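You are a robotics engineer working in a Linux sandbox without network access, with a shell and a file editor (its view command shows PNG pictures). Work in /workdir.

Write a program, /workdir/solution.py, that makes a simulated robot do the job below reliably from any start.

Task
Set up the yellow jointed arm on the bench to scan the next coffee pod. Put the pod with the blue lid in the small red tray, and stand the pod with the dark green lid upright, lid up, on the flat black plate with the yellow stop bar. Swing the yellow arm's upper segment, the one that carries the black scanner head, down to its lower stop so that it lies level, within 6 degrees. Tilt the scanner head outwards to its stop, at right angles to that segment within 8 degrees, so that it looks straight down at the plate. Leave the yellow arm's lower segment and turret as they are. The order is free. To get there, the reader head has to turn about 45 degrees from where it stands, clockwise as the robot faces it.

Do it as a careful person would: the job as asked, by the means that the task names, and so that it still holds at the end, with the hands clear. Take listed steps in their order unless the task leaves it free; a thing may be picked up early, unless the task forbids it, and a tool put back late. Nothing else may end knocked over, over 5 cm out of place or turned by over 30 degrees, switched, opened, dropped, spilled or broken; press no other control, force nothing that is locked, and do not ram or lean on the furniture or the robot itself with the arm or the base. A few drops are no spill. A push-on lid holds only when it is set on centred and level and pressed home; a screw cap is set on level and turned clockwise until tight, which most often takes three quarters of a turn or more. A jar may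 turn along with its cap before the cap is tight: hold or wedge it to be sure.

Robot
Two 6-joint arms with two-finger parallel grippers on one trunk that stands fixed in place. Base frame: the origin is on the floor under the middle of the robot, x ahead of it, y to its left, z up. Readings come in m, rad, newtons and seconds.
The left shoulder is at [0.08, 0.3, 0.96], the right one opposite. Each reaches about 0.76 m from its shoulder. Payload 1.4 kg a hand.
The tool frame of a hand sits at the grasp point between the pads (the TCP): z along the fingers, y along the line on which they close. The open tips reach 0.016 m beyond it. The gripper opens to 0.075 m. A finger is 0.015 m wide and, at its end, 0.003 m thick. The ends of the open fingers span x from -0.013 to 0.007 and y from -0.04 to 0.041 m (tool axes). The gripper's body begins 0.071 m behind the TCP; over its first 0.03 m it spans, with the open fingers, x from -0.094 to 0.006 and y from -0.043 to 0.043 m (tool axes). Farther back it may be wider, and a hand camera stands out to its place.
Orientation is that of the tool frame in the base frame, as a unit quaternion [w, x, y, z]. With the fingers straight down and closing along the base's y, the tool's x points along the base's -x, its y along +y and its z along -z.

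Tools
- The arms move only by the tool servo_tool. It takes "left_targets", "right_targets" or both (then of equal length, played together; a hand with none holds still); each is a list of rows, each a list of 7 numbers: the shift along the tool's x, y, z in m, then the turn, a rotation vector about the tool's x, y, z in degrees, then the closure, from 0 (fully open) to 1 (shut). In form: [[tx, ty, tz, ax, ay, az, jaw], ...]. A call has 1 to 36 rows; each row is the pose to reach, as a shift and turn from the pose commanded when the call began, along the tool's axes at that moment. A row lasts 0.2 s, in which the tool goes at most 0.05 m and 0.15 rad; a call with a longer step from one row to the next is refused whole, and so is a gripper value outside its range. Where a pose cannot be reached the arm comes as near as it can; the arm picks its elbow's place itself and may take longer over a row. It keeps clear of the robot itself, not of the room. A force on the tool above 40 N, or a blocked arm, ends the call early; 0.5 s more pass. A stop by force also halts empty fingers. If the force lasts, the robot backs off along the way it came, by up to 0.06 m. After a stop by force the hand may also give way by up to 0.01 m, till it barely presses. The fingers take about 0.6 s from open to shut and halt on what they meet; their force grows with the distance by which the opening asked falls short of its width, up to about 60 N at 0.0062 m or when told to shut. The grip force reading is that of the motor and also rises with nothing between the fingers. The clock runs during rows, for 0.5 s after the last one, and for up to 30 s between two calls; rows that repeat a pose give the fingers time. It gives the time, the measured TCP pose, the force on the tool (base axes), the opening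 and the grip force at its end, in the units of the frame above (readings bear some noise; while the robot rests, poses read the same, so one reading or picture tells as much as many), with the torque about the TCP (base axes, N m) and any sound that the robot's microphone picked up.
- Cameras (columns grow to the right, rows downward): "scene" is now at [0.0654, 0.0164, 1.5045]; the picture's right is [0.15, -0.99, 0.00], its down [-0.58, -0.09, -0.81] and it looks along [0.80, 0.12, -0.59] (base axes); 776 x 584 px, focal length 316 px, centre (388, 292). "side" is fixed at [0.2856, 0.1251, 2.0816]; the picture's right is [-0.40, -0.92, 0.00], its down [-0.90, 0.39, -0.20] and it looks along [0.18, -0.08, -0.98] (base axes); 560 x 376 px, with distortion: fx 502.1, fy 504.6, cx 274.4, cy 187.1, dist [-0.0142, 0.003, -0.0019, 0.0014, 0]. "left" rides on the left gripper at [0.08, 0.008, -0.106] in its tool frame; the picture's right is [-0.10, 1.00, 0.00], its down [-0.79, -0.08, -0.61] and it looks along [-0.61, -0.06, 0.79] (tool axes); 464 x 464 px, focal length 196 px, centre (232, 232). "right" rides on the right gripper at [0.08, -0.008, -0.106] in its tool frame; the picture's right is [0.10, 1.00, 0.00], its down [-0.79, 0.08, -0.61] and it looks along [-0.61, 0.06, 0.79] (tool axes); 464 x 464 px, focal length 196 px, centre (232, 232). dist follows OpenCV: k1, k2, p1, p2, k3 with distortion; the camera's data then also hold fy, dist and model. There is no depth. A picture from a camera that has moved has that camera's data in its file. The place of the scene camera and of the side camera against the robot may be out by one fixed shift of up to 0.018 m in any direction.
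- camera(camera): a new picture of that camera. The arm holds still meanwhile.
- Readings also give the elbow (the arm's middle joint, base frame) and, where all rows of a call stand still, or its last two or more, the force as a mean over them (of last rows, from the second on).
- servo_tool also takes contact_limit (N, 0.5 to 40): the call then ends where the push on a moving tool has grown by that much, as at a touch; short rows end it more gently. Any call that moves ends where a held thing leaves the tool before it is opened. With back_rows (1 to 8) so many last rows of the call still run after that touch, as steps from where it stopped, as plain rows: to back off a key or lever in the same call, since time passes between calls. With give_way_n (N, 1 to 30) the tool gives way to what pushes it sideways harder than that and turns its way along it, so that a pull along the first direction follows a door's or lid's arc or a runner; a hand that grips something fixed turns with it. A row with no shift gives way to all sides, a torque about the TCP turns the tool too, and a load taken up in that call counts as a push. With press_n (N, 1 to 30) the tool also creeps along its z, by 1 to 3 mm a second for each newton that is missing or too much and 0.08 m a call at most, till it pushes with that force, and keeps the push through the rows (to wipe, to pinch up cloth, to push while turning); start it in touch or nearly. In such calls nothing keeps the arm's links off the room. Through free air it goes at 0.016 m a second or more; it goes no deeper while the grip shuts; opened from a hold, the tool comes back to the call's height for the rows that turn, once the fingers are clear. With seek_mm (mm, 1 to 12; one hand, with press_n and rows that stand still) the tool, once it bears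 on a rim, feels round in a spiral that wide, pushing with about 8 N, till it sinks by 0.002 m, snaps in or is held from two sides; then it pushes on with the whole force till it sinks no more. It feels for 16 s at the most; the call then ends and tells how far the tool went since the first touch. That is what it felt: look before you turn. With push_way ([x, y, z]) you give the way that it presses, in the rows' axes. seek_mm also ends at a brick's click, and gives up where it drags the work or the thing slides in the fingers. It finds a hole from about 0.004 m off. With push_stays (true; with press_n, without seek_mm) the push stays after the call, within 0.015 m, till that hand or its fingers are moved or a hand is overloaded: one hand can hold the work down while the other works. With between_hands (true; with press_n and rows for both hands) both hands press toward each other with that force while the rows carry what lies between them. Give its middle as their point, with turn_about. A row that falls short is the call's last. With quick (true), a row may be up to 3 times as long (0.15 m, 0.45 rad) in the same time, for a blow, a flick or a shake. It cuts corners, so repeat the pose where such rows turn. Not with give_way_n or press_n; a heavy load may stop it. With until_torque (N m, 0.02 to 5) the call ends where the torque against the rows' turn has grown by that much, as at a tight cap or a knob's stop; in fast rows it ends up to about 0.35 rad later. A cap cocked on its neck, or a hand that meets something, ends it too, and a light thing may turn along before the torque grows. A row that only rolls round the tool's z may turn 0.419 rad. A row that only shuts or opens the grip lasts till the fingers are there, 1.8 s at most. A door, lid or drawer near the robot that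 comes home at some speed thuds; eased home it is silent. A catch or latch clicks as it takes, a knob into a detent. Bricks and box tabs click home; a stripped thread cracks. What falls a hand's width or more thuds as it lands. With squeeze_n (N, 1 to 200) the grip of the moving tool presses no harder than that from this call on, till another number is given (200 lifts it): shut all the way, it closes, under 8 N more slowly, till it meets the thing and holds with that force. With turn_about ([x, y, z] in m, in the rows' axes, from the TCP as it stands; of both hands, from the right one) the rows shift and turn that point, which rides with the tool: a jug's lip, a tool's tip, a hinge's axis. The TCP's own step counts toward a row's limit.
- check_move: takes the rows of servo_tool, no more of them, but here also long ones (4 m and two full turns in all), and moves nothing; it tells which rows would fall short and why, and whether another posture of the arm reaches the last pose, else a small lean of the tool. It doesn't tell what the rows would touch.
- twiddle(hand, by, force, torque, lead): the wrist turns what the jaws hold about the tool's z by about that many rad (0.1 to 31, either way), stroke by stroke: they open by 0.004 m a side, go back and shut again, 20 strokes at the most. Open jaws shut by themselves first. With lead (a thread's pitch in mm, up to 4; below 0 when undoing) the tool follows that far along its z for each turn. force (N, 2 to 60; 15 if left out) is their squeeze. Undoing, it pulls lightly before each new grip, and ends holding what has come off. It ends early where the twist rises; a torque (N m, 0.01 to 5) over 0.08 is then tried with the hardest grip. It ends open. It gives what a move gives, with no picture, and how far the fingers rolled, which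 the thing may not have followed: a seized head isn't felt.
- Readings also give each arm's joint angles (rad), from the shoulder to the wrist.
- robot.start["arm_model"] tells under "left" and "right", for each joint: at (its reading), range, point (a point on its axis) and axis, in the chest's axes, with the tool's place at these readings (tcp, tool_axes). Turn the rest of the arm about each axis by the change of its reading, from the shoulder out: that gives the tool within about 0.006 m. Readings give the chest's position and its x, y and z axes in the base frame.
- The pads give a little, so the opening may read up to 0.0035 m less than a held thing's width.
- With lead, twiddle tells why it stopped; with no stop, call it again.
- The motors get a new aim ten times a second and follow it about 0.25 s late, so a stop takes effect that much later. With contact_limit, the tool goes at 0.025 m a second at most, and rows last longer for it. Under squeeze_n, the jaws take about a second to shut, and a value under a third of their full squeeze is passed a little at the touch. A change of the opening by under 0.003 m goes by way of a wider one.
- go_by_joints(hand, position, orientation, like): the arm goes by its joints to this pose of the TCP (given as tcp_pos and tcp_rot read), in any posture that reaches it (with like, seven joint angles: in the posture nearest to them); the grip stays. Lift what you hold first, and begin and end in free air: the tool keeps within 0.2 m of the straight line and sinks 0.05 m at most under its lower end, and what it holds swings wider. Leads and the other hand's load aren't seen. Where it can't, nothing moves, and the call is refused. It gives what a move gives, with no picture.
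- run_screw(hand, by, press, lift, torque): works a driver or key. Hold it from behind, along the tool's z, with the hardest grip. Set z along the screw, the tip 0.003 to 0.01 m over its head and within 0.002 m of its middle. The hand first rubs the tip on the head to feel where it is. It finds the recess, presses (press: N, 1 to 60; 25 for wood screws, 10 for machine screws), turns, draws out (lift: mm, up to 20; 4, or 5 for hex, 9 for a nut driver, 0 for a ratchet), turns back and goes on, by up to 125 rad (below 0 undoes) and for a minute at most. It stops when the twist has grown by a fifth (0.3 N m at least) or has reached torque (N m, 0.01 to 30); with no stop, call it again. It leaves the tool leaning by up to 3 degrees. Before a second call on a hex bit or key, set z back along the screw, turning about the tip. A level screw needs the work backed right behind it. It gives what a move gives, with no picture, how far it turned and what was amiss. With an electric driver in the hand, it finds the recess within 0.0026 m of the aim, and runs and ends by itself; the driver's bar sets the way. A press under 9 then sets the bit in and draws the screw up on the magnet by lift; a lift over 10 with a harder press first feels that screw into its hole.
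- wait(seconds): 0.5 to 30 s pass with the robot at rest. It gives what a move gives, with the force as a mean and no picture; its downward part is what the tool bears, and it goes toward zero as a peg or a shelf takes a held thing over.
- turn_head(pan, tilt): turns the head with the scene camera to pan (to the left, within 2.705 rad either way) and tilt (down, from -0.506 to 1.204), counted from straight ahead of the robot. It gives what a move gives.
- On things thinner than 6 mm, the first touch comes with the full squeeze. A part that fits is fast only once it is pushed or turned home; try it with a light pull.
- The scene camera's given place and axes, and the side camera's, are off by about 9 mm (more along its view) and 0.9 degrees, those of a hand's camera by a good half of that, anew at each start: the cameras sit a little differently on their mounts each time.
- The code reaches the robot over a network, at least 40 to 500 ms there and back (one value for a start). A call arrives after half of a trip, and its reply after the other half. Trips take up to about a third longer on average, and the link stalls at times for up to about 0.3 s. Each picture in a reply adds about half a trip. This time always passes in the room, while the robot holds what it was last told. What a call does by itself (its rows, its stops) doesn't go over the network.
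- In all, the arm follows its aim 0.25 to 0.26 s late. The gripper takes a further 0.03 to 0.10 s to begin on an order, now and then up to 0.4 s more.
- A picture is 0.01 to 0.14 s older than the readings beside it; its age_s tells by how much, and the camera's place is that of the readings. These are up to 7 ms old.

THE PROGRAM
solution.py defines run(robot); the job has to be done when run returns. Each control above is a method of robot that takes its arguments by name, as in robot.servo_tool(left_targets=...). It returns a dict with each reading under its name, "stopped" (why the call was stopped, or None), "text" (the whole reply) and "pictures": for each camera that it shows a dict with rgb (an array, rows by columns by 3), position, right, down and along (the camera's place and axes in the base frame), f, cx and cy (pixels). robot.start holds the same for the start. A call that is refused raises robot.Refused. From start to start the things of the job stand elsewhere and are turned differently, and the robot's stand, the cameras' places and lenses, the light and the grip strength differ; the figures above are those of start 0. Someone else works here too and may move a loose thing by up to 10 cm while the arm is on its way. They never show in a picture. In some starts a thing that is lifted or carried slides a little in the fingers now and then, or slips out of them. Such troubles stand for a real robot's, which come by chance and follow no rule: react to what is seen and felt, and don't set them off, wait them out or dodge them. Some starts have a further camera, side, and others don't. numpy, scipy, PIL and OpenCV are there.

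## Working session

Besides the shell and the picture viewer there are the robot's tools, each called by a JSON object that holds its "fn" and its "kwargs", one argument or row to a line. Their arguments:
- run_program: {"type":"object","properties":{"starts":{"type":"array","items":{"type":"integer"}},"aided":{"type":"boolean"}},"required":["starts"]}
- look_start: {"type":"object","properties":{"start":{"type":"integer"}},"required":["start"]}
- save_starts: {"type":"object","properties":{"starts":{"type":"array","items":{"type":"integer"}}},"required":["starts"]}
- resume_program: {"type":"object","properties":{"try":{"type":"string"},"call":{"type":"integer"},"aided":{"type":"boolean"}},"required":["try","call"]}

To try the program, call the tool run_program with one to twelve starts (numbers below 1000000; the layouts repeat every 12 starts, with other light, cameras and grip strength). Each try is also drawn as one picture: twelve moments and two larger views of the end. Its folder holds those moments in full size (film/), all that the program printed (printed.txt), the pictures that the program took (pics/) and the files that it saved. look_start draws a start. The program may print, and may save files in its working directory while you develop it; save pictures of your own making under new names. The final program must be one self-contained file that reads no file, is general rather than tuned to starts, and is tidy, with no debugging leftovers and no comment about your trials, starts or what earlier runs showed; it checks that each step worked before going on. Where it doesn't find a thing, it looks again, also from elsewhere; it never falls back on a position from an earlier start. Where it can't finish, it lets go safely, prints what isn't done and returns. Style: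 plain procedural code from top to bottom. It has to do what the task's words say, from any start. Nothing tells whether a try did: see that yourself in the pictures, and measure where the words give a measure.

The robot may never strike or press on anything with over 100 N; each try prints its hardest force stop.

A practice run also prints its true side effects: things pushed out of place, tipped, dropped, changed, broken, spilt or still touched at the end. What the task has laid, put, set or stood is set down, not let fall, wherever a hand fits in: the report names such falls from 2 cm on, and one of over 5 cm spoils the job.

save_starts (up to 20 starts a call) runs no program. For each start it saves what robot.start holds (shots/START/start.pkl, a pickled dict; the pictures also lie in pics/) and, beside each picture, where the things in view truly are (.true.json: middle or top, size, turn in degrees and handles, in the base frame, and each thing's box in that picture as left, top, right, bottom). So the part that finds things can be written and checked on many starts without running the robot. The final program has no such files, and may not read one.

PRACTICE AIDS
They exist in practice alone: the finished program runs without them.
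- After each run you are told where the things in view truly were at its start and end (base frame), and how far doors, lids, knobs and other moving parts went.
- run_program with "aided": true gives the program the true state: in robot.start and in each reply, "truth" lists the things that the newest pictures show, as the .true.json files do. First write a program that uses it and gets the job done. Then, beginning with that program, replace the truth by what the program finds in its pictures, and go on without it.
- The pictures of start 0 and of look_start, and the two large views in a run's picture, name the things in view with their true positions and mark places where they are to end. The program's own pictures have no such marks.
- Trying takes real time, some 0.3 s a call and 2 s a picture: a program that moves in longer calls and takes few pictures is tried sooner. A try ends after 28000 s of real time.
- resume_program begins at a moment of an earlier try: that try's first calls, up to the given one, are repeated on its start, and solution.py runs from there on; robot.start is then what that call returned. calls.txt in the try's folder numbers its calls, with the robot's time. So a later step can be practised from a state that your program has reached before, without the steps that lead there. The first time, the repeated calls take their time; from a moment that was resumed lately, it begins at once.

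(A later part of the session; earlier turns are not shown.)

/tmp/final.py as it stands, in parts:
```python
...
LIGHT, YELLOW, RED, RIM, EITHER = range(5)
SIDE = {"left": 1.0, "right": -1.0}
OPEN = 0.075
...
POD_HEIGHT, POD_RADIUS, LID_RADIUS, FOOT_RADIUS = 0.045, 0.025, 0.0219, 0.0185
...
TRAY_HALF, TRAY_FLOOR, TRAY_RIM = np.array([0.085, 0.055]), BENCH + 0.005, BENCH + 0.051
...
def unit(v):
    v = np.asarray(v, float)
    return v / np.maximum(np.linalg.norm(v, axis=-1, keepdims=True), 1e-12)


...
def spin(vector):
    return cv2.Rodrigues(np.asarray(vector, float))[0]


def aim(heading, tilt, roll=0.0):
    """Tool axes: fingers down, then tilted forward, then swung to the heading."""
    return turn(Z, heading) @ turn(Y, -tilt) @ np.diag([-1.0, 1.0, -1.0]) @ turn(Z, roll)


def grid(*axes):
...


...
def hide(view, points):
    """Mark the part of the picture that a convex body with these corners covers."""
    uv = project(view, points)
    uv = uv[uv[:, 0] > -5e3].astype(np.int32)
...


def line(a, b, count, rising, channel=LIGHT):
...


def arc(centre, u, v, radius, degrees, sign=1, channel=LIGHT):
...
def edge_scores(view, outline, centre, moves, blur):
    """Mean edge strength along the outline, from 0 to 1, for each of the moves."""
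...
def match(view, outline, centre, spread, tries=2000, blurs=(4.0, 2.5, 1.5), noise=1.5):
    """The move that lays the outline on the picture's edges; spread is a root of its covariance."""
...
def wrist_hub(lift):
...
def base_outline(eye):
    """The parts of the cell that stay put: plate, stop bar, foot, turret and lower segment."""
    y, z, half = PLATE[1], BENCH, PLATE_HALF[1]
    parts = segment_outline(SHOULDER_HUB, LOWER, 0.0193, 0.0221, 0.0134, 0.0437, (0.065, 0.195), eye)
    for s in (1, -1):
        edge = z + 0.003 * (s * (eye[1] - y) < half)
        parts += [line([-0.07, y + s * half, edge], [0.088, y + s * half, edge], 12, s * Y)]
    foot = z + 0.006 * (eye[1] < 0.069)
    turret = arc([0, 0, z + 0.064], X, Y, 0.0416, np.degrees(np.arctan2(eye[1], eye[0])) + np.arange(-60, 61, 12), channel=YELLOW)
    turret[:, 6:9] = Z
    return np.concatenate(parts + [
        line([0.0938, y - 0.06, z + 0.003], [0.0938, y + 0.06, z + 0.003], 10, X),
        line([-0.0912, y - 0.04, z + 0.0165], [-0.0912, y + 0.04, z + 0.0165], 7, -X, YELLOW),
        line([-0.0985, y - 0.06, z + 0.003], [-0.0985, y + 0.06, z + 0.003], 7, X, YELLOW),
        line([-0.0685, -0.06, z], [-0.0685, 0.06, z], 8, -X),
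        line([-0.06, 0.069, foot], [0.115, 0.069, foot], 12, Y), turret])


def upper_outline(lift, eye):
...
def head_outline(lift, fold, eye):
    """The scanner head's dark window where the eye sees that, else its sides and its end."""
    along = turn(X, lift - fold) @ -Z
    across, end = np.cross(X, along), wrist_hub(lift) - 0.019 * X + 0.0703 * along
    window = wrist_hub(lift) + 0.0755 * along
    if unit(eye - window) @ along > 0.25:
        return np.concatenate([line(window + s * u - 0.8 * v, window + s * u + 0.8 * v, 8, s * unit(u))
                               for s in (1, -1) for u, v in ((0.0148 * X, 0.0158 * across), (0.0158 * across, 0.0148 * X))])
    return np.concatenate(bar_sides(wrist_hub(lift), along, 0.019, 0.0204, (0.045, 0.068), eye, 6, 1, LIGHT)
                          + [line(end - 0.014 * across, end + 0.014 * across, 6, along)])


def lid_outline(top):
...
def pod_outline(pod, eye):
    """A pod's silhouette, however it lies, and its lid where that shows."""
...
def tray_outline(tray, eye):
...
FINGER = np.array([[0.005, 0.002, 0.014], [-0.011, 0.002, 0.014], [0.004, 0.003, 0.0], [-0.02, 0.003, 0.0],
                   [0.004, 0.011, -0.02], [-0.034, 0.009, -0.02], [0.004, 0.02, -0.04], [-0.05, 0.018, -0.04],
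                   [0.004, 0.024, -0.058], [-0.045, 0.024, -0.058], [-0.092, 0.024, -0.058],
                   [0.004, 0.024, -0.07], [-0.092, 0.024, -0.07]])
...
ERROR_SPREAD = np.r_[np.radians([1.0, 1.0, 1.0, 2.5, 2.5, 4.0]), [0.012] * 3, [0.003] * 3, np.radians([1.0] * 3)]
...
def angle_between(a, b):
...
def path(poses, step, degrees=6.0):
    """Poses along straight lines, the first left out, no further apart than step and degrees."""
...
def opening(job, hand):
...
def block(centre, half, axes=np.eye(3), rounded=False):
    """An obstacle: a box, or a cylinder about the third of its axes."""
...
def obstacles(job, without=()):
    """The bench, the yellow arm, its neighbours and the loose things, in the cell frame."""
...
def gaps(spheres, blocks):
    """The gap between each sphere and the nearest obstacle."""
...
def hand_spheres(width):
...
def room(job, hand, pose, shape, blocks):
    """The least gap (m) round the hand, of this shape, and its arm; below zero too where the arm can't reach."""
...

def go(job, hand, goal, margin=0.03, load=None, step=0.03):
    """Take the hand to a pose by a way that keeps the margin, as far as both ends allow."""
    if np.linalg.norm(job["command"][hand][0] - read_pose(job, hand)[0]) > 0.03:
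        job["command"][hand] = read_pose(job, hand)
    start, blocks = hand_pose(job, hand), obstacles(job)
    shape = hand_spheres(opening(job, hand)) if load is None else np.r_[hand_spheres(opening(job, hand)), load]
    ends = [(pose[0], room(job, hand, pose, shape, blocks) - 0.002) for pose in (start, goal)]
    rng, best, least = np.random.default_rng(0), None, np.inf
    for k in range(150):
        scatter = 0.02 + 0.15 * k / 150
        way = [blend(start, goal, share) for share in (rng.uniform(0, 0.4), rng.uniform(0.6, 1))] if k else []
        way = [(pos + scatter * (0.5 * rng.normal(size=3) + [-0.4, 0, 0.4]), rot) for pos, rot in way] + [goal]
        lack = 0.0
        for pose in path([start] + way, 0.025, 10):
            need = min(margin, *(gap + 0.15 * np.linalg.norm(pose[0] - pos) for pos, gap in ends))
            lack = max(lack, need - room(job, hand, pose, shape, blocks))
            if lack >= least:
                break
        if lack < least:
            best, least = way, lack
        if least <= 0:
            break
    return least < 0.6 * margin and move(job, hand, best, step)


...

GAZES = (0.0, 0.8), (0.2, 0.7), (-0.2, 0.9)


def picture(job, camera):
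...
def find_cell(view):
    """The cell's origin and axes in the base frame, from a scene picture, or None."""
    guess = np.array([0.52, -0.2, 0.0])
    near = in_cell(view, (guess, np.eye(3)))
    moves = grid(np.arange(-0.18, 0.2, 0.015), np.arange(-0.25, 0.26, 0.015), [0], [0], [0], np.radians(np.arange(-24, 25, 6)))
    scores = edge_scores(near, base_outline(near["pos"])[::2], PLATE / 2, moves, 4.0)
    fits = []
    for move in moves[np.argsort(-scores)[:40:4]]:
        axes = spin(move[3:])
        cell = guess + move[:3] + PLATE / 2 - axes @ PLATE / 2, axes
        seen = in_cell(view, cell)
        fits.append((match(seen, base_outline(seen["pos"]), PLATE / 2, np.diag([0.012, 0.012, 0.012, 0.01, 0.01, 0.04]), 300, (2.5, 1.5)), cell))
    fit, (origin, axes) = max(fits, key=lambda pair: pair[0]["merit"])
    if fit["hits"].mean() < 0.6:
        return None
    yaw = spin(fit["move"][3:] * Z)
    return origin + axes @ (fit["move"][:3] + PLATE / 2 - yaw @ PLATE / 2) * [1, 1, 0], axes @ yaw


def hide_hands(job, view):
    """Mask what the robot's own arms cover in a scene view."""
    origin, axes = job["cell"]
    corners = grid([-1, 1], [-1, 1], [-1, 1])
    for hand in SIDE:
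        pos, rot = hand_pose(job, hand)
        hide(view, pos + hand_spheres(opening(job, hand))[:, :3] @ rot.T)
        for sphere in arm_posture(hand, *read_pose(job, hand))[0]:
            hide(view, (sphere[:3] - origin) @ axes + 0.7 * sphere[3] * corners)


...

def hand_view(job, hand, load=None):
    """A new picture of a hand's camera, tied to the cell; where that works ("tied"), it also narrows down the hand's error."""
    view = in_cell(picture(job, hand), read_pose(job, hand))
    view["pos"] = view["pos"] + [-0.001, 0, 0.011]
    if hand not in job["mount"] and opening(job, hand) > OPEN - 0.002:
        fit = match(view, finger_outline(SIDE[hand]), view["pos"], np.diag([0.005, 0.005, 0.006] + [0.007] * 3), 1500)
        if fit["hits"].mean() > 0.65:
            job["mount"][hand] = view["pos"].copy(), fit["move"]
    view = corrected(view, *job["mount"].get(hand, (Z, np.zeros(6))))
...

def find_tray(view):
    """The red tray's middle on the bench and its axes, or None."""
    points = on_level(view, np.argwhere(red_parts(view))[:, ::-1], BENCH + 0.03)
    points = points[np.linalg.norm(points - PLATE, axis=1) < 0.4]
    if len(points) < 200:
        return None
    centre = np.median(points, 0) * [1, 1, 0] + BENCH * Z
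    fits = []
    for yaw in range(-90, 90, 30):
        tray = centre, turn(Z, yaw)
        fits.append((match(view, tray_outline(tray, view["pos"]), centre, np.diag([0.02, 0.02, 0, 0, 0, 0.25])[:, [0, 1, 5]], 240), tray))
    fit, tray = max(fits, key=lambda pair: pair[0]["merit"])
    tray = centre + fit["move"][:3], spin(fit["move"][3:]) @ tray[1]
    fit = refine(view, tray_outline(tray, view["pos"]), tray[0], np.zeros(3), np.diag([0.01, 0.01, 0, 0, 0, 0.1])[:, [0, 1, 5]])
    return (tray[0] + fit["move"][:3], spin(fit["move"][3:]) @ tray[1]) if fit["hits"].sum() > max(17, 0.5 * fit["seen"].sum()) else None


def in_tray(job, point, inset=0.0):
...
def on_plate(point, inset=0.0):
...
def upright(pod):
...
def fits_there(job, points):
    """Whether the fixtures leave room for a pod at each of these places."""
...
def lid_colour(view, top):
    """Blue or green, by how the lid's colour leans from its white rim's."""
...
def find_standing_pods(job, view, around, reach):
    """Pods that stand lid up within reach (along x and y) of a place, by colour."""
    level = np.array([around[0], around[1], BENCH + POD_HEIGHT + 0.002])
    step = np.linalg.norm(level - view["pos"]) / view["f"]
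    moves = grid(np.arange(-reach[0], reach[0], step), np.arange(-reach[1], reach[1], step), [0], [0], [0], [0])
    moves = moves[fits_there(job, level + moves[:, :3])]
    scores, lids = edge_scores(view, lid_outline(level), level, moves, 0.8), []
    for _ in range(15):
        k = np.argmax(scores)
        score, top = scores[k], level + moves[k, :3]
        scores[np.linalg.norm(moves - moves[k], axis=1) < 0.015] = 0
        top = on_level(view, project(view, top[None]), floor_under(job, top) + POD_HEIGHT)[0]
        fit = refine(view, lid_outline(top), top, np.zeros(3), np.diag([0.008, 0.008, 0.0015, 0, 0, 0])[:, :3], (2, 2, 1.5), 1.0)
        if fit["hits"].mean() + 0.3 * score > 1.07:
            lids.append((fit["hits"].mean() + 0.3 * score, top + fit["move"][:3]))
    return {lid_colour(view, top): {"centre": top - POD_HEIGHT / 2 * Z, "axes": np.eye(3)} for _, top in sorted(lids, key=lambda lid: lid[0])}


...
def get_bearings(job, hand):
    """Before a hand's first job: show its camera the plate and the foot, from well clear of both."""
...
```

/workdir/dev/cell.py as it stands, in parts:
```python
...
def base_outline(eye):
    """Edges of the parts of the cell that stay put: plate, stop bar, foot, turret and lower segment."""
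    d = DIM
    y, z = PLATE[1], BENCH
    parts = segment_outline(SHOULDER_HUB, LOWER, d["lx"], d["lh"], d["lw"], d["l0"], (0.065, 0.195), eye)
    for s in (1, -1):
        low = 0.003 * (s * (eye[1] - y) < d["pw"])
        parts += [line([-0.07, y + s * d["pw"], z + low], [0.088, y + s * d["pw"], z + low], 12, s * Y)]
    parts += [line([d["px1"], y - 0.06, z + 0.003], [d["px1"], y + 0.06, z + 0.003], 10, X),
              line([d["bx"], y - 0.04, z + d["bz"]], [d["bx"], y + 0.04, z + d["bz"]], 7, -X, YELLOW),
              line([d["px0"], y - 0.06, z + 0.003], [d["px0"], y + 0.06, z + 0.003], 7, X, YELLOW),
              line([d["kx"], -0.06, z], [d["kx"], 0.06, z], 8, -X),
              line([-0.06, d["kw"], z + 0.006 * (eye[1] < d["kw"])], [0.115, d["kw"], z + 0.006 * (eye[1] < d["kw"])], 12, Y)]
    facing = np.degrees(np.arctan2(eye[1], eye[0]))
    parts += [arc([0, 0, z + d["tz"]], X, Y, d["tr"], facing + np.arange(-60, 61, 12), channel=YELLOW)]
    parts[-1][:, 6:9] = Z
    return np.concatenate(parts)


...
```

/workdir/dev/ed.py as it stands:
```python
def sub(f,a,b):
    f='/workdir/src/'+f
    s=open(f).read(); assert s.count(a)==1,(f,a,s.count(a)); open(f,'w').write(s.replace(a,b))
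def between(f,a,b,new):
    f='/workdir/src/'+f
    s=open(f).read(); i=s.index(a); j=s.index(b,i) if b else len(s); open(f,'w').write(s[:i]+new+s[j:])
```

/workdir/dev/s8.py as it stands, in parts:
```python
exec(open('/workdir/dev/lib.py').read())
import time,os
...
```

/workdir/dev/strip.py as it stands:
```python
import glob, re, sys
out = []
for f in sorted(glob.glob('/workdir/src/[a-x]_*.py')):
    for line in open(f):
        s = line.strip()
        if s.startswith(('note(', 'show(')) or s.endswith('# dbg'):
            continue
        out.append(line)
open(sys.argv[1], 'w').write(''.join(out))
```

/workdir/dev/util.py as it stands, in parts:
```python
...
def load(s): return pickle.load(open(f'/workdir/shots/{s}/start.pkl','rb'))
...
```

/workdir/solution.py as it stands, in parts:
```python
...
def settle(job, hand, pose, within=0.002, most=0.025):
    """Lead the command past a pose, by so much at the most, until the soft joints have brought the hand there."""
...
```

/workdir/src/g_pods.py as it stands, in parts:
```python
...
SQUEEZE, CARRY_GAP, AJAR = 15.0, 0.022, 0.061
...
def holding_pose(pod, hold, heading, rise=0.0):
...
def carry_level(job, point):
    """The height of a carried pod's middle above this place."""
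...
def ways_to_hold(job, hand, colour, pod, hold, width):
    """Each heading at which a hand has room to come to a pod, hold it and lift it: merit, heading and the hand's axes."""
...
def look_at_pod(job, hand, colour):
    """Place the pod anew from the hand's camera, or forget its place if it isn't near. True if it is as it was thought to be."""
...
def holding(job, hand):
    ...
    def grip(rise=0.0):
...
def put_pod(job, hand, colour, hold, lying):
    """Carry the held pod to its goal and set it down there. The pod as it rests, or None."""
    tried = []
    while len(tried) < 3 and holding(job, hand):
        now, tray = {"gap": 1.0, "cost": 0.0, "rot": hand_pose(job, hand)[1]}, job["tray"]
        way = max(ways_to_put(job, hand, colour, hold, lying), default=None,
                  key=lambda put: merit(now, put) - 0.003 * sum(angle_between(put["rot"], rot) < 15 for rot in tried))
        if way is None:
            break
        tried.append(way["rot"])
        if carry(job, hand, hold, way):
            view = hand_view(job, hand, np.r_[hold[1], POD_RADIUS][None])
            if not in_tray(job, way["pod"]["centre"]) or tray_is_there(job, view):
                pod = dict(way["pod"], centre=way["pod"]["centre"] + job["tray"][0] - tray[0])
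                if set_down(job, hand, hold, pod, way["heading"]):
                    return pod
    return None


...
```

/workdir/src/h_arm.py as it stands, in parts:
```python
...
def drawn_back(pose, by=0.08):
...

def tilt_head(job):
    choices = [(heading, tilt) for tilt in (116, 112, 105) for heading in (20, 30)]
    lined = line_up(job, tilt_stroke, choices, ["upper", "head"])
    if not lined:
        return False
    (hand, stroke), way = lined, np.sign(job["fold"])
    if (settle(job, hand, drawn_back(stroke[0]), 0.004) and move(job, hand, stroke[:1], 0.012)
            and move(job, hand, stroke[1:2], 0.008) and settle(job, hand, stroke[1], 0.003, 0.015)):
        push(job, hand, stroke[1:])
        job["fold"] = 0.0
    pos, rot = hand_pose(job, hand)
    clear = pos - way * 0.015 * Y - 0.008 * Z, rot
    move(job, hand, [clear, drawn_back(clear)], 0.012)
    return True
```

```bash
cd /workdir && awk 'length>120 {print FILENAME":"FNR": "length}' /tmp/final.py | head -0; for f in src/[a-x]_*.py; do awk -v f=$f 'length>120 && $1 !~ /^note\(/ && $0 !~ /# dbg$/ {print f":"FNR": "$0}' $f; done
```

```text
src/b_vis.py:84:         return np.concatenate([edge_scores(view, outline, centre, moves[k:k + 1000], blur) for k in range(0, len(moves), 1000)])
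src/c_shapes.py:25:         parts += [line(face + s * panel * across + ends[0] * along, face + s * panel * across + ends[1] * along, 12, s * across, YELLOW)
src/c_shapes.py:39:     turret = arc([0, 0, z + 0.064], X, Y, 0.0416, np.degrees(np.arctan2(eye[1], eye[0])) + np.arange(-60, 61, 12), channel=YELLOW)
src/c_shapes.py:55:     return np.concatenate(parts + [arc(wrist_hub(lift) - 0.0233 * X, along, across, 0.0126, range(-40, 200, 24), channel=YELLOW)])
src/c_shapes.py:65:                                for s in (1, -1) for u, v in ((0.0148 * X, 0.0158 * across), (0.0158 * across, 0.0148 * X))])
src/c_shapes.py:79:     parts = [line(foot + s * FOOT_RADIUS * side + 0.003 * up, top + s * 0.0213 * side - 0.011 * up, 9, s * side, EITHER) for s in (1, -1)]
src/c_shapes.py:125:     """For a TCP pose in the base frame: spheres along the arm, the reach to spare (m), and each joint's place and axis."""
src/c_shapes.py:144:     joints = [(foot, Z), (shoulder, pitch_axis), (elbow, pitch_axis), (knuckle, pitch_axis), (wrist, yaw_axis), (wrist, tool)]
src/c_shapes.py:145:     return np.c_[centres, [0.04, 0.04, 0.04, 0.035, 0.035, 0.04, 0.045, 0.05]], min(0.511 - far, far - 0.12, 0.1 * angles), joints
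src/d_move.py:63:         rows = [[*map(float, rot.T @ (p - pos)), *map(float, Rot.from_matrix(rot.T @ r).as_rotvec(degrees=True)), job["jaw"][hand]]
src/d_move.py:66:             short = np.abs(rows)[:, :6].max() > 1e-6 and re.search(r"short: row (\d+)", robot.check_move(**{key: rows})["text"])
src/e_room.py:33:         parts["tray"] = [block(centre + s * (TRAY_HALF[k] - 0.003) * axes[:, k] + 0.027 * Z, [*np.where(np.arange(2) == k, 0.003, TRAY_HALF), 0.027], axes)
src/f_look.py:21:     moves = grid(np.arange(-0.18, 0.2, 0.015), np.arange(-0.25, 0.26, 0.015), [0], [0], [0], np.radians(np.arange(-24, 25, 6)))
src/f_look.py:28:         fits.append((match(seen, base_outline(seen["pos"]), PLATE / 2, np.diag([0.012, 0.012, 0.012, 0.01, 0.01, 0.04]), 300, (2.5, 1.5)), cell))
src/f_look.py:58:     """A new picture of a hand's camera, tied to the cell; where that works ("tied"), it also narrows down the hand's error."""
src/f_look.py:69:         hide(view, np.r_[FINGER + [0.004, half + 0.002, 0.004], FINGER * [1, 0, 1] + [-0.004, half - 0.002, 0.004]] * [1, s, 1])
src/f_look.py:72:         hide(view, (load[:, None, :3] + 1.1 * load[:, None, 3:] * np.r_[np.eye(3), -np.eye(3), unit(grid([-1, 1], [-1, 1], [-1, 1]))]).reshape(-1, 3))
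src/f_look.py:79:     outline = np.concatenate([base_outline(view["pos"]), upper_outline(job["lift"], view["pos"]), head_outline(job["lift"], job["fold"], view["pos"])]
src/f_look.py:80:                              + [lid_outline(pod["centre"] + POD_HEIGHT / 2 * Z) for pod in job["pods"].values() if upright(pod)]
src/f_look.py:128:         fits.append((match(view, tray_outline(tray, view["pos"]), centre, np.diag([0.02, 0.02, 0, 0, 0, 0.25])[:, [0, 1, 5]], 240), tray))
src/f_look.py:131:     fit = refine(view, tray_outline(tray, view["pos"]), tray[0], np.zeros(3), np.diag([0.01, 0.01, 0, 0, 0, 0.1])[:, [0, 1, 5]])
src/f_look.py:133:     return (tray[0] + fit["move"][:3], spin(fit["move"][3:]) @ tray[1]) if fit["hits"].sum() > max(17, 0.5 * fit["seen"].sum()) else None
src/f_look.py:191:         fit = refine(view, lid_outline(top), top, np.zeros(3), np.diag([0.008, 0.008, 0.0015, 0, 0, 0])[:, :3], (2, 2, 1.5), 1.0)
src/f_look.py:195:     return {lid_colour(view, top): {"centre": top - POD_HEIGHT / 2 * Z, "axes": np.eye(3)} for _, top in sorted(lids, key=lambda lid: lid[0])}
src/f_look.py:216:         scores = edge_scores(view, pod_outline(pod, view["pos"]), Z, moves, blur) * fits_there(job, pod["centre"] + moves[:, :3])
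src/f_look.py:254:     for hand, x, y, heading, tilt in (("left", -0.05, 0.43, 0, 15), ("left", -0.09, 0.3, -25, 25), ("right", -0.07, 0.15, 0, 20)):
src/f_look.py:258:         if get_bearings(job, hand) and room(job, hand, pose, hand_spheres(OPEN), obstacles(job)) > 0.02 and go(job, hand, pose):
src/g_pods.py:33:     """Each heading at which a hand has room to come to a pod, hold it and lift it: merit, heading and the hand's axes."""
src/g_pods.py:43:             cost = 4e-5 * angle_between(rot, aim(-30 * SIDE[hand], 35)) + 5e-5 * abs(np.degrees(np.arccos(-rot[2, 2])) - 35)
src/g_pods.py:49:     """Each free place for the pod, with its cost. A lying pod that can't be stood up there at once is stood on the plate,
src/g_pods.py:62:     return [(pod, cost) for pod, cost in pods if gaps(np.r_[pod["centre"] + 0.008 * Z, POD_RADIUS][None], blocks)[0] > 0.008]
src/g_pods.py:66:     return [dict(way, cost=way["cost"] + cost) for pod, cost in goals(job, colour, lying) for way in ways_to_hold(job, hand, colour, pod, hold, AJAR)]
src/g_pods.py:82:                 shunned = sum((colour, hand) == tried[:2] and angle_between(take["rot"], tried[2]) < 20 for tried in job["failed"])
src/g_pods.py:93:     """Place the pod anew from the hand's camera, or forget its place if it isn't near. True if it is as it was thought to be."""
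src/g_pods.py:128:     if room(job, hand, far, hand_spheres(width), obstacles(job)) > 0.02 and not (go(job, hand, far) and look_at_pod(job, hand, colour)):
src/g_pods.py:154:     return holding(job, hand) and go(job, hand, above, 0.016, np.r_[hold[1], POD_RADIUS][None], 0.02) and holding(job, hand)
src/g_pods.py:159:     above, down = (holding_pose(pod, hold, heading, rise) for rise in (carry_level(job, pod["centre"]) - pod["centre"][2], -0.001))
src/g_pods.py:214:     return on_plate(pod["centre"], 0.028) if colour == "green" else bool(job["tray"]) and in_tray(job, pod["centre"], 0.015)
src/h_arm.py:20:     """Poses that bring the finger tips in beside the head's lower corner and swing it to right angles, from either side.
src/h_arm.py:62:             return (hand, stroke) if go(job, hand, drawn_back(stroke[0]), 0.04) and hand_view(job, hand)["tied"] else None
src/h_arm.py:93:     choices = [(heading, tilt, arm) for arm in (0.18, 0.15, 0.12) for heading, tilt in ((20, 80), (0, 80), (30, 90), (10, 90), (35, 100))]
src/x_run.py:7:     job = {"robot": robot, "reading": robot.start, "cell": (np.zeros(3), np.eye(3)), "jaw": dict.fromkeys(SIDE, 0.0), "mount": {},
src/x_run.py:8:            "pods": {}, "tray": None, "lift": 0.0, "fold": 0.0, "arm seen": False, "gaze": None, "last seen": {}, "failed": []}
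src/x_run.py:10:     job["error"] = {hand: {"mean": np.zeros(15), "cov": np.diag(ERROR_SPREAD ** 2), "at": job["command"][hand]} for hand in SIDE}
```

```bash
cd /workdir && cp -r src src_v3 && python - <<'EOF'
import sys; sys.path.insert(0,'/workdir/dev')
from ed import *
sub('b_vis.py','''        return np.concatenate([edge_scores(view, outline, centre, moves[k:k + 1000], blur) for k in range(0, len(moves), 1000)])
''','''        batches = [moves[k:k + 1000] for k in range(0, len(moves), 1000)]
        return np.concatenate([edge_scores(view, outline, centre, batch, blur) for batch in batches])
''')
sub('c_shapes.py','''        parts += [line(face + s * panel * across + ends[0] * along, face + s * panel * across + ends[1] * along, 12, s * across, YELLOW)
                  for s in (1, -1)]
''','''        for s in (1, -1):
            border = face + s * panel * across
            parts += [line(border + ends[0] * along, border + ends[1] * along, 12, s * across, YELLOW)]
''')
sub('c_shapes.py','''    turret = arc([0, 0, z + 0.064], X, Y, 0.0416, np.degrees(np.arctan2(eye[1], eye[0])) + np.arange(-60, 61, 12), channel=YELLOW)
''','''    facing = np.degrees(np.arctan2(eye[1], eye[0]))
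    turret = arc([0, 0, z + 0.064], X, Y, 0.0416, facing + np.arange(-60, 61, 12), channel=YELLOW)
''')
sub('c_shapes.py','''    return np.concatenate(parts + [arc(wrist_hub(lift) - 0.0233 * X, along, across, 0.0126, range(-40, 200, 24), channel=YELLOW)])
''','''    hub = arc(wrist_hub(lift) - 0.0233 * X, along, across, 0.0126, range(-40, 200, 24), channel=YELLOW)
    return np.concatenate(parts + [hub])
''')
sub('c_shapes.py','''        return np.concatenate([line(window + s * u - 0.8 * v, window + s * u + 0.8 * v, 8, s * unit(u))
                               for s in (1, -1) for u, v in ((0.0148 * X, 0.0158 * across), (0.0158 * across, 0.0148 * X))])
''','''        halves = 0.0148 * X, 0.0158 * across
        return np.concatenate([line(window + s * u - 0.8 * v, window + s * u + 0.8 * v, 8, s * unit(u))
                               for s in (1, -1) for u, v in (halves, halves[::-1])])
''')
sub('c_shapes.py','''    parts = [line(foot + s * FOOT_RADIUS * side + 0.003 * up, top + s * 0.0213 * side - 0.011 * up, 9, s * side, EITHER) for s in (1, -1)]
''','''    parts = [line(foot + s * FOOT_RADIUS * side + 0.003 * up, top + s * 0.0213 * side - 0.011 * up, 9, s * side, EITHER)
             for s in (1, -1)]
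''')
sub('c_shapes.py','''    """For a TCP pose in the base frame: spheres along the arm, the reach to spare (m), and each joint's place and axis."""
''','''    """For a TCP pose in the base frame: spheres along the arm, the reach to spare (m), and the joints' axes."""
''')
sub('c_shapes.py','''    joints = [(foot, Z), (shoulder, pitch_axis), (elbow, pitch_axis), (knuckle, pitch_axis), (wrist, yaw_axis), (wrist, tool)]
    return np.c_[centres, [0.04, 0.04, 0.04, 0.035, 0.035, 0.04, 0.045, 0.05]], min(0.511 - far, far - 0.12, 0.1 * angles), joints
''','''    radii = [0.04, 0.04, 0.04, 0.035, 0.035, 0.04, 0.045, 0.05]
    joints = [(foot, Z), (shoulder, pitch_axis), (elbow, pitch_axis), (knuckle, pitch_axis), (wrist, yaw_axis),
              (wrist, tool)]
    return np.c_[centres, radii], min(0.511 - far, far - 0.12, 0.1 * angles), joints
''')
sub('d_move.py','''        rows = [[*map(float, rot.T @ (p - pos)), *map(float, Rot.from_matrix(rot.T @ r).as_rotvec(degrees=True)), job["jaw"][hand]]
                for p, r in part]
        try:
            short = np.abs(rows)[:, :6].max() > 1e-6 and re.search(r"short: row (\\d+)", robot.check_move(**{key: rows})["text"])
''','''        rows = [np.r_[rot.T @ (p - pos), Rot.from_matrix(rot.T @ r).as_rotvec(degrees=True), job["jaw"][hand]].tolist()
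                for p, r in part]
        moving = np.abs(rows)[:, :6].max() > 1e-6
        try:
            short = moving and re.search(r"short: row (\\d+)", robot.check_move(**{key: rows})["text"])
''')
sub('e_room.py','''        parts["tray"] = [block(centre + s * (TRAY_HALF[k] - 0.003) * axes[:, k] + 0.027 * Z, [*np.where(np.arange(2) == k, 0.003, TRAY_HALF), 0.027], axes)
                         for k in (0, 1) for s in (1, -1)]
''','''        walls = [0.003, TRAY_HALF[1], 0.027], [TRAY_HALF[0], 0.003, 0.027]
        parts["tray"] = [block(centre + s * (TRAY_HALF[k] - 0.003) * axes[:, k] + 0.027 * Z, walls[k], axes)
                         for k in (0, 1) for s in (1, -1)]
''')
sub('f_look.py','''    moves = grid(np.arange(-0.18, 0.2, 0.015), np.arange(-0.25, 0.26, 0.015), [0], [0], [0], np.radians(np.arange(-24, 25, 6)))
''','''    yaws = np.radians(np.arange(-24, 25, 6))
    moves = grid(np.arange(-0.18, 0.2, 0.015), np.arange(-0.25, 0.26, 0.015), [0], [0], [0], yaws)
''')
sub('f_look.py','''    fits = []
    for move in moves[np.argsort''','''    spread, fits = np.diag([0.012, 0.012, 0.012, 0.01, 0.01, 0.04]), []
    for move in moves[np.argsort''')
sub('f_look.py','''PLATE / 2, np.diag([0.012, 0.012, 0.012, 0.01, 0.01, 0.04]), 300''','''PLATE / 2, spread, 300''')
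sub('f_look.py','''    """A new picture of a hand's camera, tied to the cell; where that works ("tied"), it also narrows down the hand's error."""
''','''    """A new picture of a hand's camera. Where it can be tied to the cell, that also narrows down the hand's error."""
''')
sub('f_look.py','''    for s in (1, -1):
        hide(view, np.r_[FINGER + [0.004, half + 0.002, 0.004], FINGER * [1, 0, 1] + [-0.004, half - 0.002, 0.004]] * [1, s, 1])
''','''    finger = np.r_[FINGER + [0.004, half + 0.002, 0.004], FINGER * [1, 0, 1] + [-0.004, half - 0.002, 0.004]]
    for s in (1, -1):
        hide(view, finger * [1, s, 1])
''')
sub('f_look.py','''        hide(view, (load[:, None, :3] + 1.1 * load[:, None, 3:] * np.r_[np.eye(3), -np.eye(3), unit(grid([-1, 1], [-1, 1], [-1, 1]))]).reshape(-1, 3))
''','''        hide(view, load[:3] + 1.1 * load[3] * np.r_[np.eye(3), -np.eye(3), unit(CORNERS)])
''')
sub('f_look.py','''    corners = grid([-1, 1], [-1, 1], [-1, 1])
''','')
sub('f_look.py','sphere[3] * corners','sphere[3] * CORNERS')
sub('f_look.py','''GAZES = (0.0, 0.8), (0.2, 0.7), (-0.2, 0.9)
''','''GAZES = (0.0, 0.8), (0.2, 0.7), (-0.2, 0.9)
CORNERS = grid([-1, 1], [-1, 1], [-1, 1])
''')
sub('e_room.py','''    shape = hand_spheres(opening(job, hand)) if load is None else np.r_[hand_spheres(opening(job, hand)), load]
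''','''    shape = hand_spheres(opening(job, hand)) if load is None else np.vstack([hand_spheres(opening(job, hand)), load])
''')
sub('e_room.py','''    """Take the hand to a pose by a way that keeps the margin, as far as both ends allow."""
''','''    """Take the hand, and the sphere that it holds, to a pose by a way that keeps the margin as far as both ends allow."""
'''.replace("Take the hand, and the sphere that it holds, to a pose by a way that keeps the margin as far as both ends allow.","Take the hand and its load, a sphere, to a pose by a way that keeps the margin as far as both ends allow."))
sub('g_pods.py','''    return holding(job, hand) and go(job, hand, above, 0.016, np.r_[hold[1], POD_RADIUS][None], 0.02) and holding(job, hand)
''','''    load = np.r_[hold[1], POD_RADIUS]
    return holding(job, hand) and go(job, hand, above, 0.016, load, 0.02) and holding(job, hand)
''')
sub('g_pods.py','hand_view(job, hand, np.r_[hold[1], POD_RADIUS][None])','hand_view(job, hand, np.r_[hold[1], POD_RADIUS])')
sub('f_look.py','''    outline = np.concatenate([base_outline(view["pos"]), upper_outline(job["lift"], view["pos"]), head_outline(job["lift"], job["fold"], view["pos"])]
                             + [lid_outline(pod["centre"] + POD_HEIGHT / 2 * Z) for pod in job["pods"].values() if upright(pod)]
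                             + ([tray_outline(job["tray"], view["pos"])] if job["tray"] else []))
''','''    outline = known_outline(job, view["pos"])
''')
sub('f_look.py','''def hand_view(job, hand, load=None):''','''def known_outline(job, eye):
    """The edges of all whose place is known."""
    parts = [base_outline(eye), upper_outline(job["lift"], eye), head_outline(job["lift"], job["fold"], eye)]
    parts += [lid_outline(pod["centre"] + POD_HEIGHT / 2 * Z) for pod in job["pods"].values() if upright(pod)]
    return np.concatenate(parts + ([tray_outline(job["tray"], eye)] if job["tray"] else []))


def hand_view(job, hand, load=None):''')
sub('f_look.py','''        fits.append((match(view, tray_outline(tray, view["pos"]), centre, np.diag([0.02, 0.02, 0, 0, 0, 0.25])[:, [0, 1, 5]], 240), tray))
''','''        fits.append((match(view, tray_outline(tray, view["pos"]), centre, slide(0.02, 0.25), 240), tray))
''')
sub('f_look.py','''np.zeros(3), np.diag([0.01, 0.01, 0, 0, 0, 0.1])[:, [0, 1, 5]])''','''np.zeros(3), slide(0.01, 0.1))''')
sub('f_look.py','''def find_tray(view):''','''def slide(shift, yaw):
    """The spread of a thing that moves on the bench."""
    return np.diag([shift, shift, 0, 0, 0, yaw])[:, [0, 1, 5]]


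def find_tray(view):''')
sub('f_look.py','''    return (tray[0] + fit["move"][:3], spin(fit["move"][3:]) @ tray[1]) if fit["hits"].sum() > max(17, 0.5 * fit["seen"].sum()) else None
''','''    if fit["hits"].sum() <= max(17, 0.5 * fit["seen"].sum()):
        return None
    return tray[0] + fit["move"][:3], spin(fit["move"][3:]) @ tray[1]
''')
sub('f_look.py','''    scores, lids = edge_scores(view, lid_outline(level), level, moves, 0.8), []
''','''    scores, lids = edge_scores(view, lid_outline(level), level, moves, 0.8), []
    spread = np.diag([0.008, 0.008, 0.0015, 0, 0, 0])[:, :3]
''')
sub('f_look.py','np.zeros(3), np.diag([0.008, 0.008, 0.0015, 0, 0, 0])[:, :3], (2, 2, 1.5)','np.zeros(3), spread, (2, 2, 1.5)')
sub('f_look.py','''    return {lid_colour(view, top): {"centre": top - POD_HEIGHT / 2 * Z, "axes": np.eye(3)} for _, top in sorted(lids, key=lambda lid: lid[0])}
''','''    lids.sort(key=lambda lid: lid[0])
    return {lid_colour(view, top): {"centre": top - POD_HEIGHT / 2 * Z, "axes": np.eye(3)} for _, top in lids}
''')
sub('f_look.py','''        scores = edge_scores(view, pod_outline(pod, view["pos"]), Z, moves, blur) * fits_there(job, pod["centre"] + moves[:, :3])
''','''        scores = edge_scores(view, pod_outline(pod, view["pos"]), Z, moves, blur)
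        scores *= fits_there(job, pod["centre"] + moves[:, :3])
''')
sub('f_look.py','''    for hand, x, y, heading, tilt in (("left", -0.05, 0.43, 0, 15), ("left", -0.09, 0.3, -25, 25), ("right", -0.07, 0.15, 0, 20)):
''','''    lookouts = ("left", -0.05, 0.43, 0, 15), ("left", -0.09, 0.3, -25, 25), ("right", -0.07, 0.15, 0, 20)
    for hand, x, y, heading, tilt in lookouts:
''')
sub('f_look.py','''        if get_bearings(job, hand) and room(job, hand, pose, hand_spheres(OPEN), obstacles(job)) > 0.02 and go(job, hand, pose):
''','''        if get_bearings(job, hand) and has_room(job, hand, pose, OPEN) and go(job, hand, pose):
''')
sub('e_room.py','''def go(job, hand, goal''','''def has_room(job, hand, pose, width):
    return room(job, hand, pose, hand_spheres(width), obstacles(job)) > 0.02


def go(job, hand, goal''')
sub('g_pods.py','''    if room(job, hand, far, hand_spheres(width), obstacles(job)) > 0.02 and not''','''    if has_room(job, hand, far, width) and not''')
sub('g_pods.py','''    """Each heading at which a hand has room to come to a pod, hold it and lift it: merit, heading and the hand's axes."""
''','''    """Each way in which a hand has room to come to a pod, hold it and lift it, with its least gap and its cost."""
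''')
sub('g_pods.py','''            cost = 4e-5 * angle_between(rot, aim(-30 * SIDE[hand], 35)) + 5e-5 * abs(np.degrees(np.arccos(-rot[2, 2])) - 35)
''','''            tilt = np.degrees(np.arccos(-rot[2, 2]))
            cost = 4e-5 * angle_between(rot, aim(-30 * SIDE[hand], 35)) + 5e-5 * abs(tilt - 35)
''')
sub('g_pods.py','''    """Each free place for the pod, with its cost. A lying pod that can't be stood up there at once is stood on the plate,
    or laid there in a way from which it can be stood up."""
''','''    """Each free place for the pod, with its cost. A lying pod that can't be stood up there at once is stood on the
    plate, or laid down in a way from which it can be stood up."""
''')
sub('g_pods.py','''    return [(pod, cost) for pod, cost in pods if gaps(np.r_[pod["centre"] + 0.008 * Z, POD_RADIUS][None], blocks)[0] > 0.008]
''','''    clear = gaps(np.array([[*(pod["centre"] + 0.008 * Z), POD_RADIUS] for pod, _ in pods]), blocks)
    return [goal for goal, gap in zip(pods, clear) if gap > 0.008]
''')
sub('g_pods.py','''    return [dict(way, cost=way["cost"] + cost) for pod, cost in goals(job, colour, lying) for way in ways_to_hold(job, hand, colour, pod, hold, AJAR)]
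''','''    return [dict(way, cost=way["cost"] + cost)
            for pod, cost in goals(job, colour, lying) for way in ways_to_hold(job, hand, colour, pod, hold, AJAR)]
''')
sub('g_pods.py','''                shunned = sum((colour, hand) == tried[:2] and angle_between(take["rot"], tried[2]) < 20 for tried in job["failed"])
''','''                shunned = sum((colour, hand) == tried[:2] and angle_between(take["rot"], tried[2]) < 20
                              for tried in job["failed"])
''')
sub('g_pods.py','''    """Place the pod anew from the hand's camera, or forget its place if it isn't near. True if it is as it was thought to be."""
''','''    """Place the pod anew from the hand's camera, or forget its place if it isn't near. True if it hasn't moved."""
''')
sub('g_pods.py','''    above, down = (holding_pose(pod, hold, heading, rise) for rise in (carry_level(job, pod["centre"]) - pod["centre"][2], -0.001))
''','''    above = holding_pose(pod, hold, heading, carry_level(job, pod["centre"]) - pod["centre"][2])
    down = holding_pose(pod, hold, heading, -0.001)
''')
sub('g_pods.py','''    return on_plate(pod["centre"], 0.028) if colour == "green" else bool(job["tray"]) and in_tray(job, pod["centre"], 0.015)
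''','''    if colour == "green":
        return on_plate(pod["centre"], 0.028)
    return bool(job["tray"]) and in_tray(job, pod["centre"], 0.015)
''')
sub('h_arm.py','''    """Poses that bring the finger tips in beside the head's lower corner and swing it to right angles, from either side.
    The tips ride higher on the head as the gap under the upper segment widens."""
''','''    """Poses that bring the finger tips in beside the head's lower corner and swing it to right angles, from either
    side. The tips ride higher on the head as the gap under the upper segment widens."""
''')
sub('h_arm.py','''            return (hand, stroke) if go(job, hand, drawn_back(stroke[0]), 0.04) and hand_view(job, hand)["tied"] else None
''','''            ready = go(job, hand, drawn_back(stroke[0]), 0.04) and hand_view(job, hand)["tied"]
            return (hand, stroke) if ready else None
''')
sub('h_arm.py','''    choices = [(heading, tilt, arm) for arm in (0.18, 0.15, 0.12) for heading, tilt in ((20, 80), (0, 80), (30, 90), (10, 90), (35, 100))]
''','''    """One go at pressing the upper segment down to its stop. False if there is no way to try."""
    slants = (20, 80), (0, 80), (30, 90), (10, 90), (35, 100)
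    choices = [(heading, tilt, arm) for arm in (0.18, 0.15, 0.12) for heading, tilt in slants]
''')
sub('h_arm.py','''def tilt_head(job):
''','''def tilt_head(job):
    """One go at swinging the head to right angles with the upper segment. False if there is no way to try."""
''')
sub('x_run.py','''    job = {"robot": robot, "reading": robot.start, "cell": (np.zeros(3), np.eye(3)), "jaw": dict.fromkeys(SIDE, 0.0), "mount": {},
           "pods": {}, "tray": None, "lift": 0.0, "fold": 0.0, "arm seen": False, "gaze": None, "last seen": {}, "failed": []}
''','''    job = {"robot": robot, "reading": robot.start, "jaw": dict.fromkeys(SIDE, 0.0), "mount": {}, "gaze": None,
           "cell": (np.zeros(3), np.eye(3)), "lift": 0.0, "fold": 0.0, "arm seen": False,
           "pods": {}, "tray": None, "last seen": {}, "failed": []}
''')
sub('x_run.py','''    job["error"] = {hand: {"mean": np.zeros(15), "cov": np.diag(ERROR_SPREAD ** 2), "at": job["command"][hand]} for hand in SIDE}
''','''    job["error"] = {hand: {"mean": np.zeros(15), "cov": np.diag(ERROR_SPREAD ** 2), "at": job["command"][hand]}
                    for hand in SIDE}
''')
EOF
cat > dev/lint.py <<'EOF'
import ast, sys, builtins
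src=open(sys.argv[1]).read(); t=ast.parse(src)
top={}
for n in t.body:
    if isinstance(n,ast.FunctionDef): top[n.name]=n
    elif isinstance(n,ast.Assign):
        for x in ast.walk(n.targets[0]):
            if isinstance(x,ast.Name): top[x.id]=n
    elif isinstance(n,(ast.Import,ast.ImportFrom)):
        for a in n.names: top[a.asname or a.name]=n
loads=[x.id for x in ast.walk(t) if isinstance(x,ast.Name) and isinstance(x.ctx,ast.Load)]
print("unused top:",[k for k in top if k not in loads])
for n in t.body:
    if isinstance(n,ast.FunctionDef):
        st={x.id for x in ast.walk(n) if isinstance(x,ast.Name) and isinstance(x.ctx,ast.Store)}|{x.arg for x in ast.walk(n) if isinstance(x,ast.arg)}|{x.name for x in ast.walk(n) if isinstance(x,ast.FunctionDef) and x is not n}|{x.name for x in ast.walk(n) if isinstance(x,ast.ExceptHandler) and x.name}
        ld={x.id for x in ast.walk(n) if isinstance(x,ast.Name) and isinstance(x.ctx,ast.Load)}
        if st-ld-{'_'}: print(n.name,"unused",st-ld-{'_'})
        und=ld-st-set(top)-set(dir(builtins))
        if und: print(n.name,"undefined",und)
        sh=st&set(top)
        if sh: print(n.name,"shadows",sh)
print("long:",[(i+1,len(l)) for i,l in enumerate(src.split('\n')) if len(l)>120])
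EOF
python dev/strip.py /tmp/final.py; python dev/lint.py /tmp/final.py; wc -l /tmp/final.py; grep -n -i -E "note|show\(|dbg|start[0-9]|trial|open\(" /tmp/final.py
```

```text
unused top: ['run']
make_view shadows {'picture'}
corrected shadows {'move'}
refine shadows {'move'}
find_cell shadows {'move'}
long: []
1269 /tmp/final.py
```

```bash
cd /workdir && sed -i -E 's/\bmove\(job/glide(job/g; s/\bpicture\(job/take_view(job/g' src/*.py && cat > final.sh <<'EOF'
#!/bin/sh
cd /workdir; python dev/strip.py solution.py; python dev/lint.py solution.py; wc -l solution.py; md5sum solution.py
EOF
chmod +x final.sh && ./final.sh && python -c "import solution" && tail -60 solution.py
```

```text
unused top: ['run']
long: [(978, 121)]
1269 solution.py
a834df911c096ff1e498e57c0ba26af4  solution.py
    pos, rot = hand_pose(job, hand)
    clear = pos - way * 0.015 * Y - 0.008 * Z, rot
    glide(job, hand, [clear, drawn_back(clear)], 0.012)
    return True


# ---- The job.

def begin(robot):
    """Draw both hands back out of the view and find the cell. The job's state, or None."""
    job = {"robot": robot, "reading": robot.start, "jaw": dict.fromkeys(SIDE, 0.0), "mount": {}, "gaze": None,
           "cell": (np.zeros(3), np.eye(3)), "lift": 0.0, "fold": 0.0, "arm seen": False,
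           "pods": {}, "tray": None, "last seen": {}, "failed": []}
    job["command"] = {hand: read_pose(job, hand) for hand in SIDE}
    job["error"] = {hand: {"mean": np.zeros(15), "cov": np.diag(ERROR_SPREAD ** 2), "at": job["command"][hand]}
                    for hand in SIDE}
    for hand in SIDE:
        pos, rot = read_pose(job, hand)
        glide(job, hand, [(pos + [-0.05, 0, 0.04], rot), rest_pose(job, hand)])
    for job["gaze"] in GAZES + ((0.0, 0.6),):
        job["reading"] = robot.turn_head(pan=job["gaze"][0], tilt=job["gaze"][1])
        job["cell"] = find_cell(take_view(job, "scene"))
        if job["cell"]:
            return job
    return None


STEPS = {"blue": "stand the blue pod in the tray", "green": "stand the green pod on the plate",
         "segment": "lower the upper segment", "head": "tilt the scanner head"}


def open_steps(job):
    """What the last survey shows to be left."""
    done = {"blue": pod_in_place(job, "blue"), "green": pod_in_place(job, "green"),
            "segment": job["arm seen"] and abs(job["lift"]) < 3, "head": job["arm seen"] and abs(job["fold"]) < 4}
    return [step for step in STEPS if not done[step]]


def run(robot):
    job = begin(robot)
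    if job is None:
        print("Not done: the yellow arm and its plate weren't found, so nothing was moved.")
        return
    goes = dict.fromkeys(STEPS, 0)
    while survey(job):
        # The pods come first, while the yellow arm is out of their way; one that fails twice lets the other go ahead.
        steps = [step for step in open_steps(job) if goes[step] < 6]
        pods = [step for step in steps if step in ("blue", "green")]
        if not steps:
            break
        step = min(pods, key=lambda colour: goes[colour] // 2, default=steps[0])
        if not job["arm seen"]:
            tried = False
        elif pods:
            tried = bool(job["tray"]) and move_pod(job, step)
        else:
            tried = lower_segment(job) if step == "segment" else tilt_head(job)
        goes[step] += 1 if tried else 2
    left = [STEPS[step] for step in open_steps(job)]
    print("Not done: " + "; ".join(left) + "." if left else "Done.")
```

```bash
cd /workdir && python - <<'EOF'
import sys; sys.path.insert(0,'/workdir/dev')
from ed import *
sub('g_pods.py','''    if (glide(job, hand, [grip(0.03)], 0.012) and settle(job, hand, grip(0.03), 0.005) and look_at_pod(job, hand, colour)
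            and glide(job, hand, [grip()], 0.008) and settle(job, hand, grip())):
''','''    if (glide(job, hand, [grip(0.03)], 0.012) and settle(job, hand, grip(0.03), 0.005)
            and look_at_pod(job, hand, colour) and glide(job, hand, [grip()], 0.008) and settle(job, hand, grip())):
''')
EOF
./final.sh; cp solution.py solution_final1.py
```

```text
unused top: ['run']
long: []
1269 solution.py
87f19b3636ec495116a5e99455625e3f  solution.py
```

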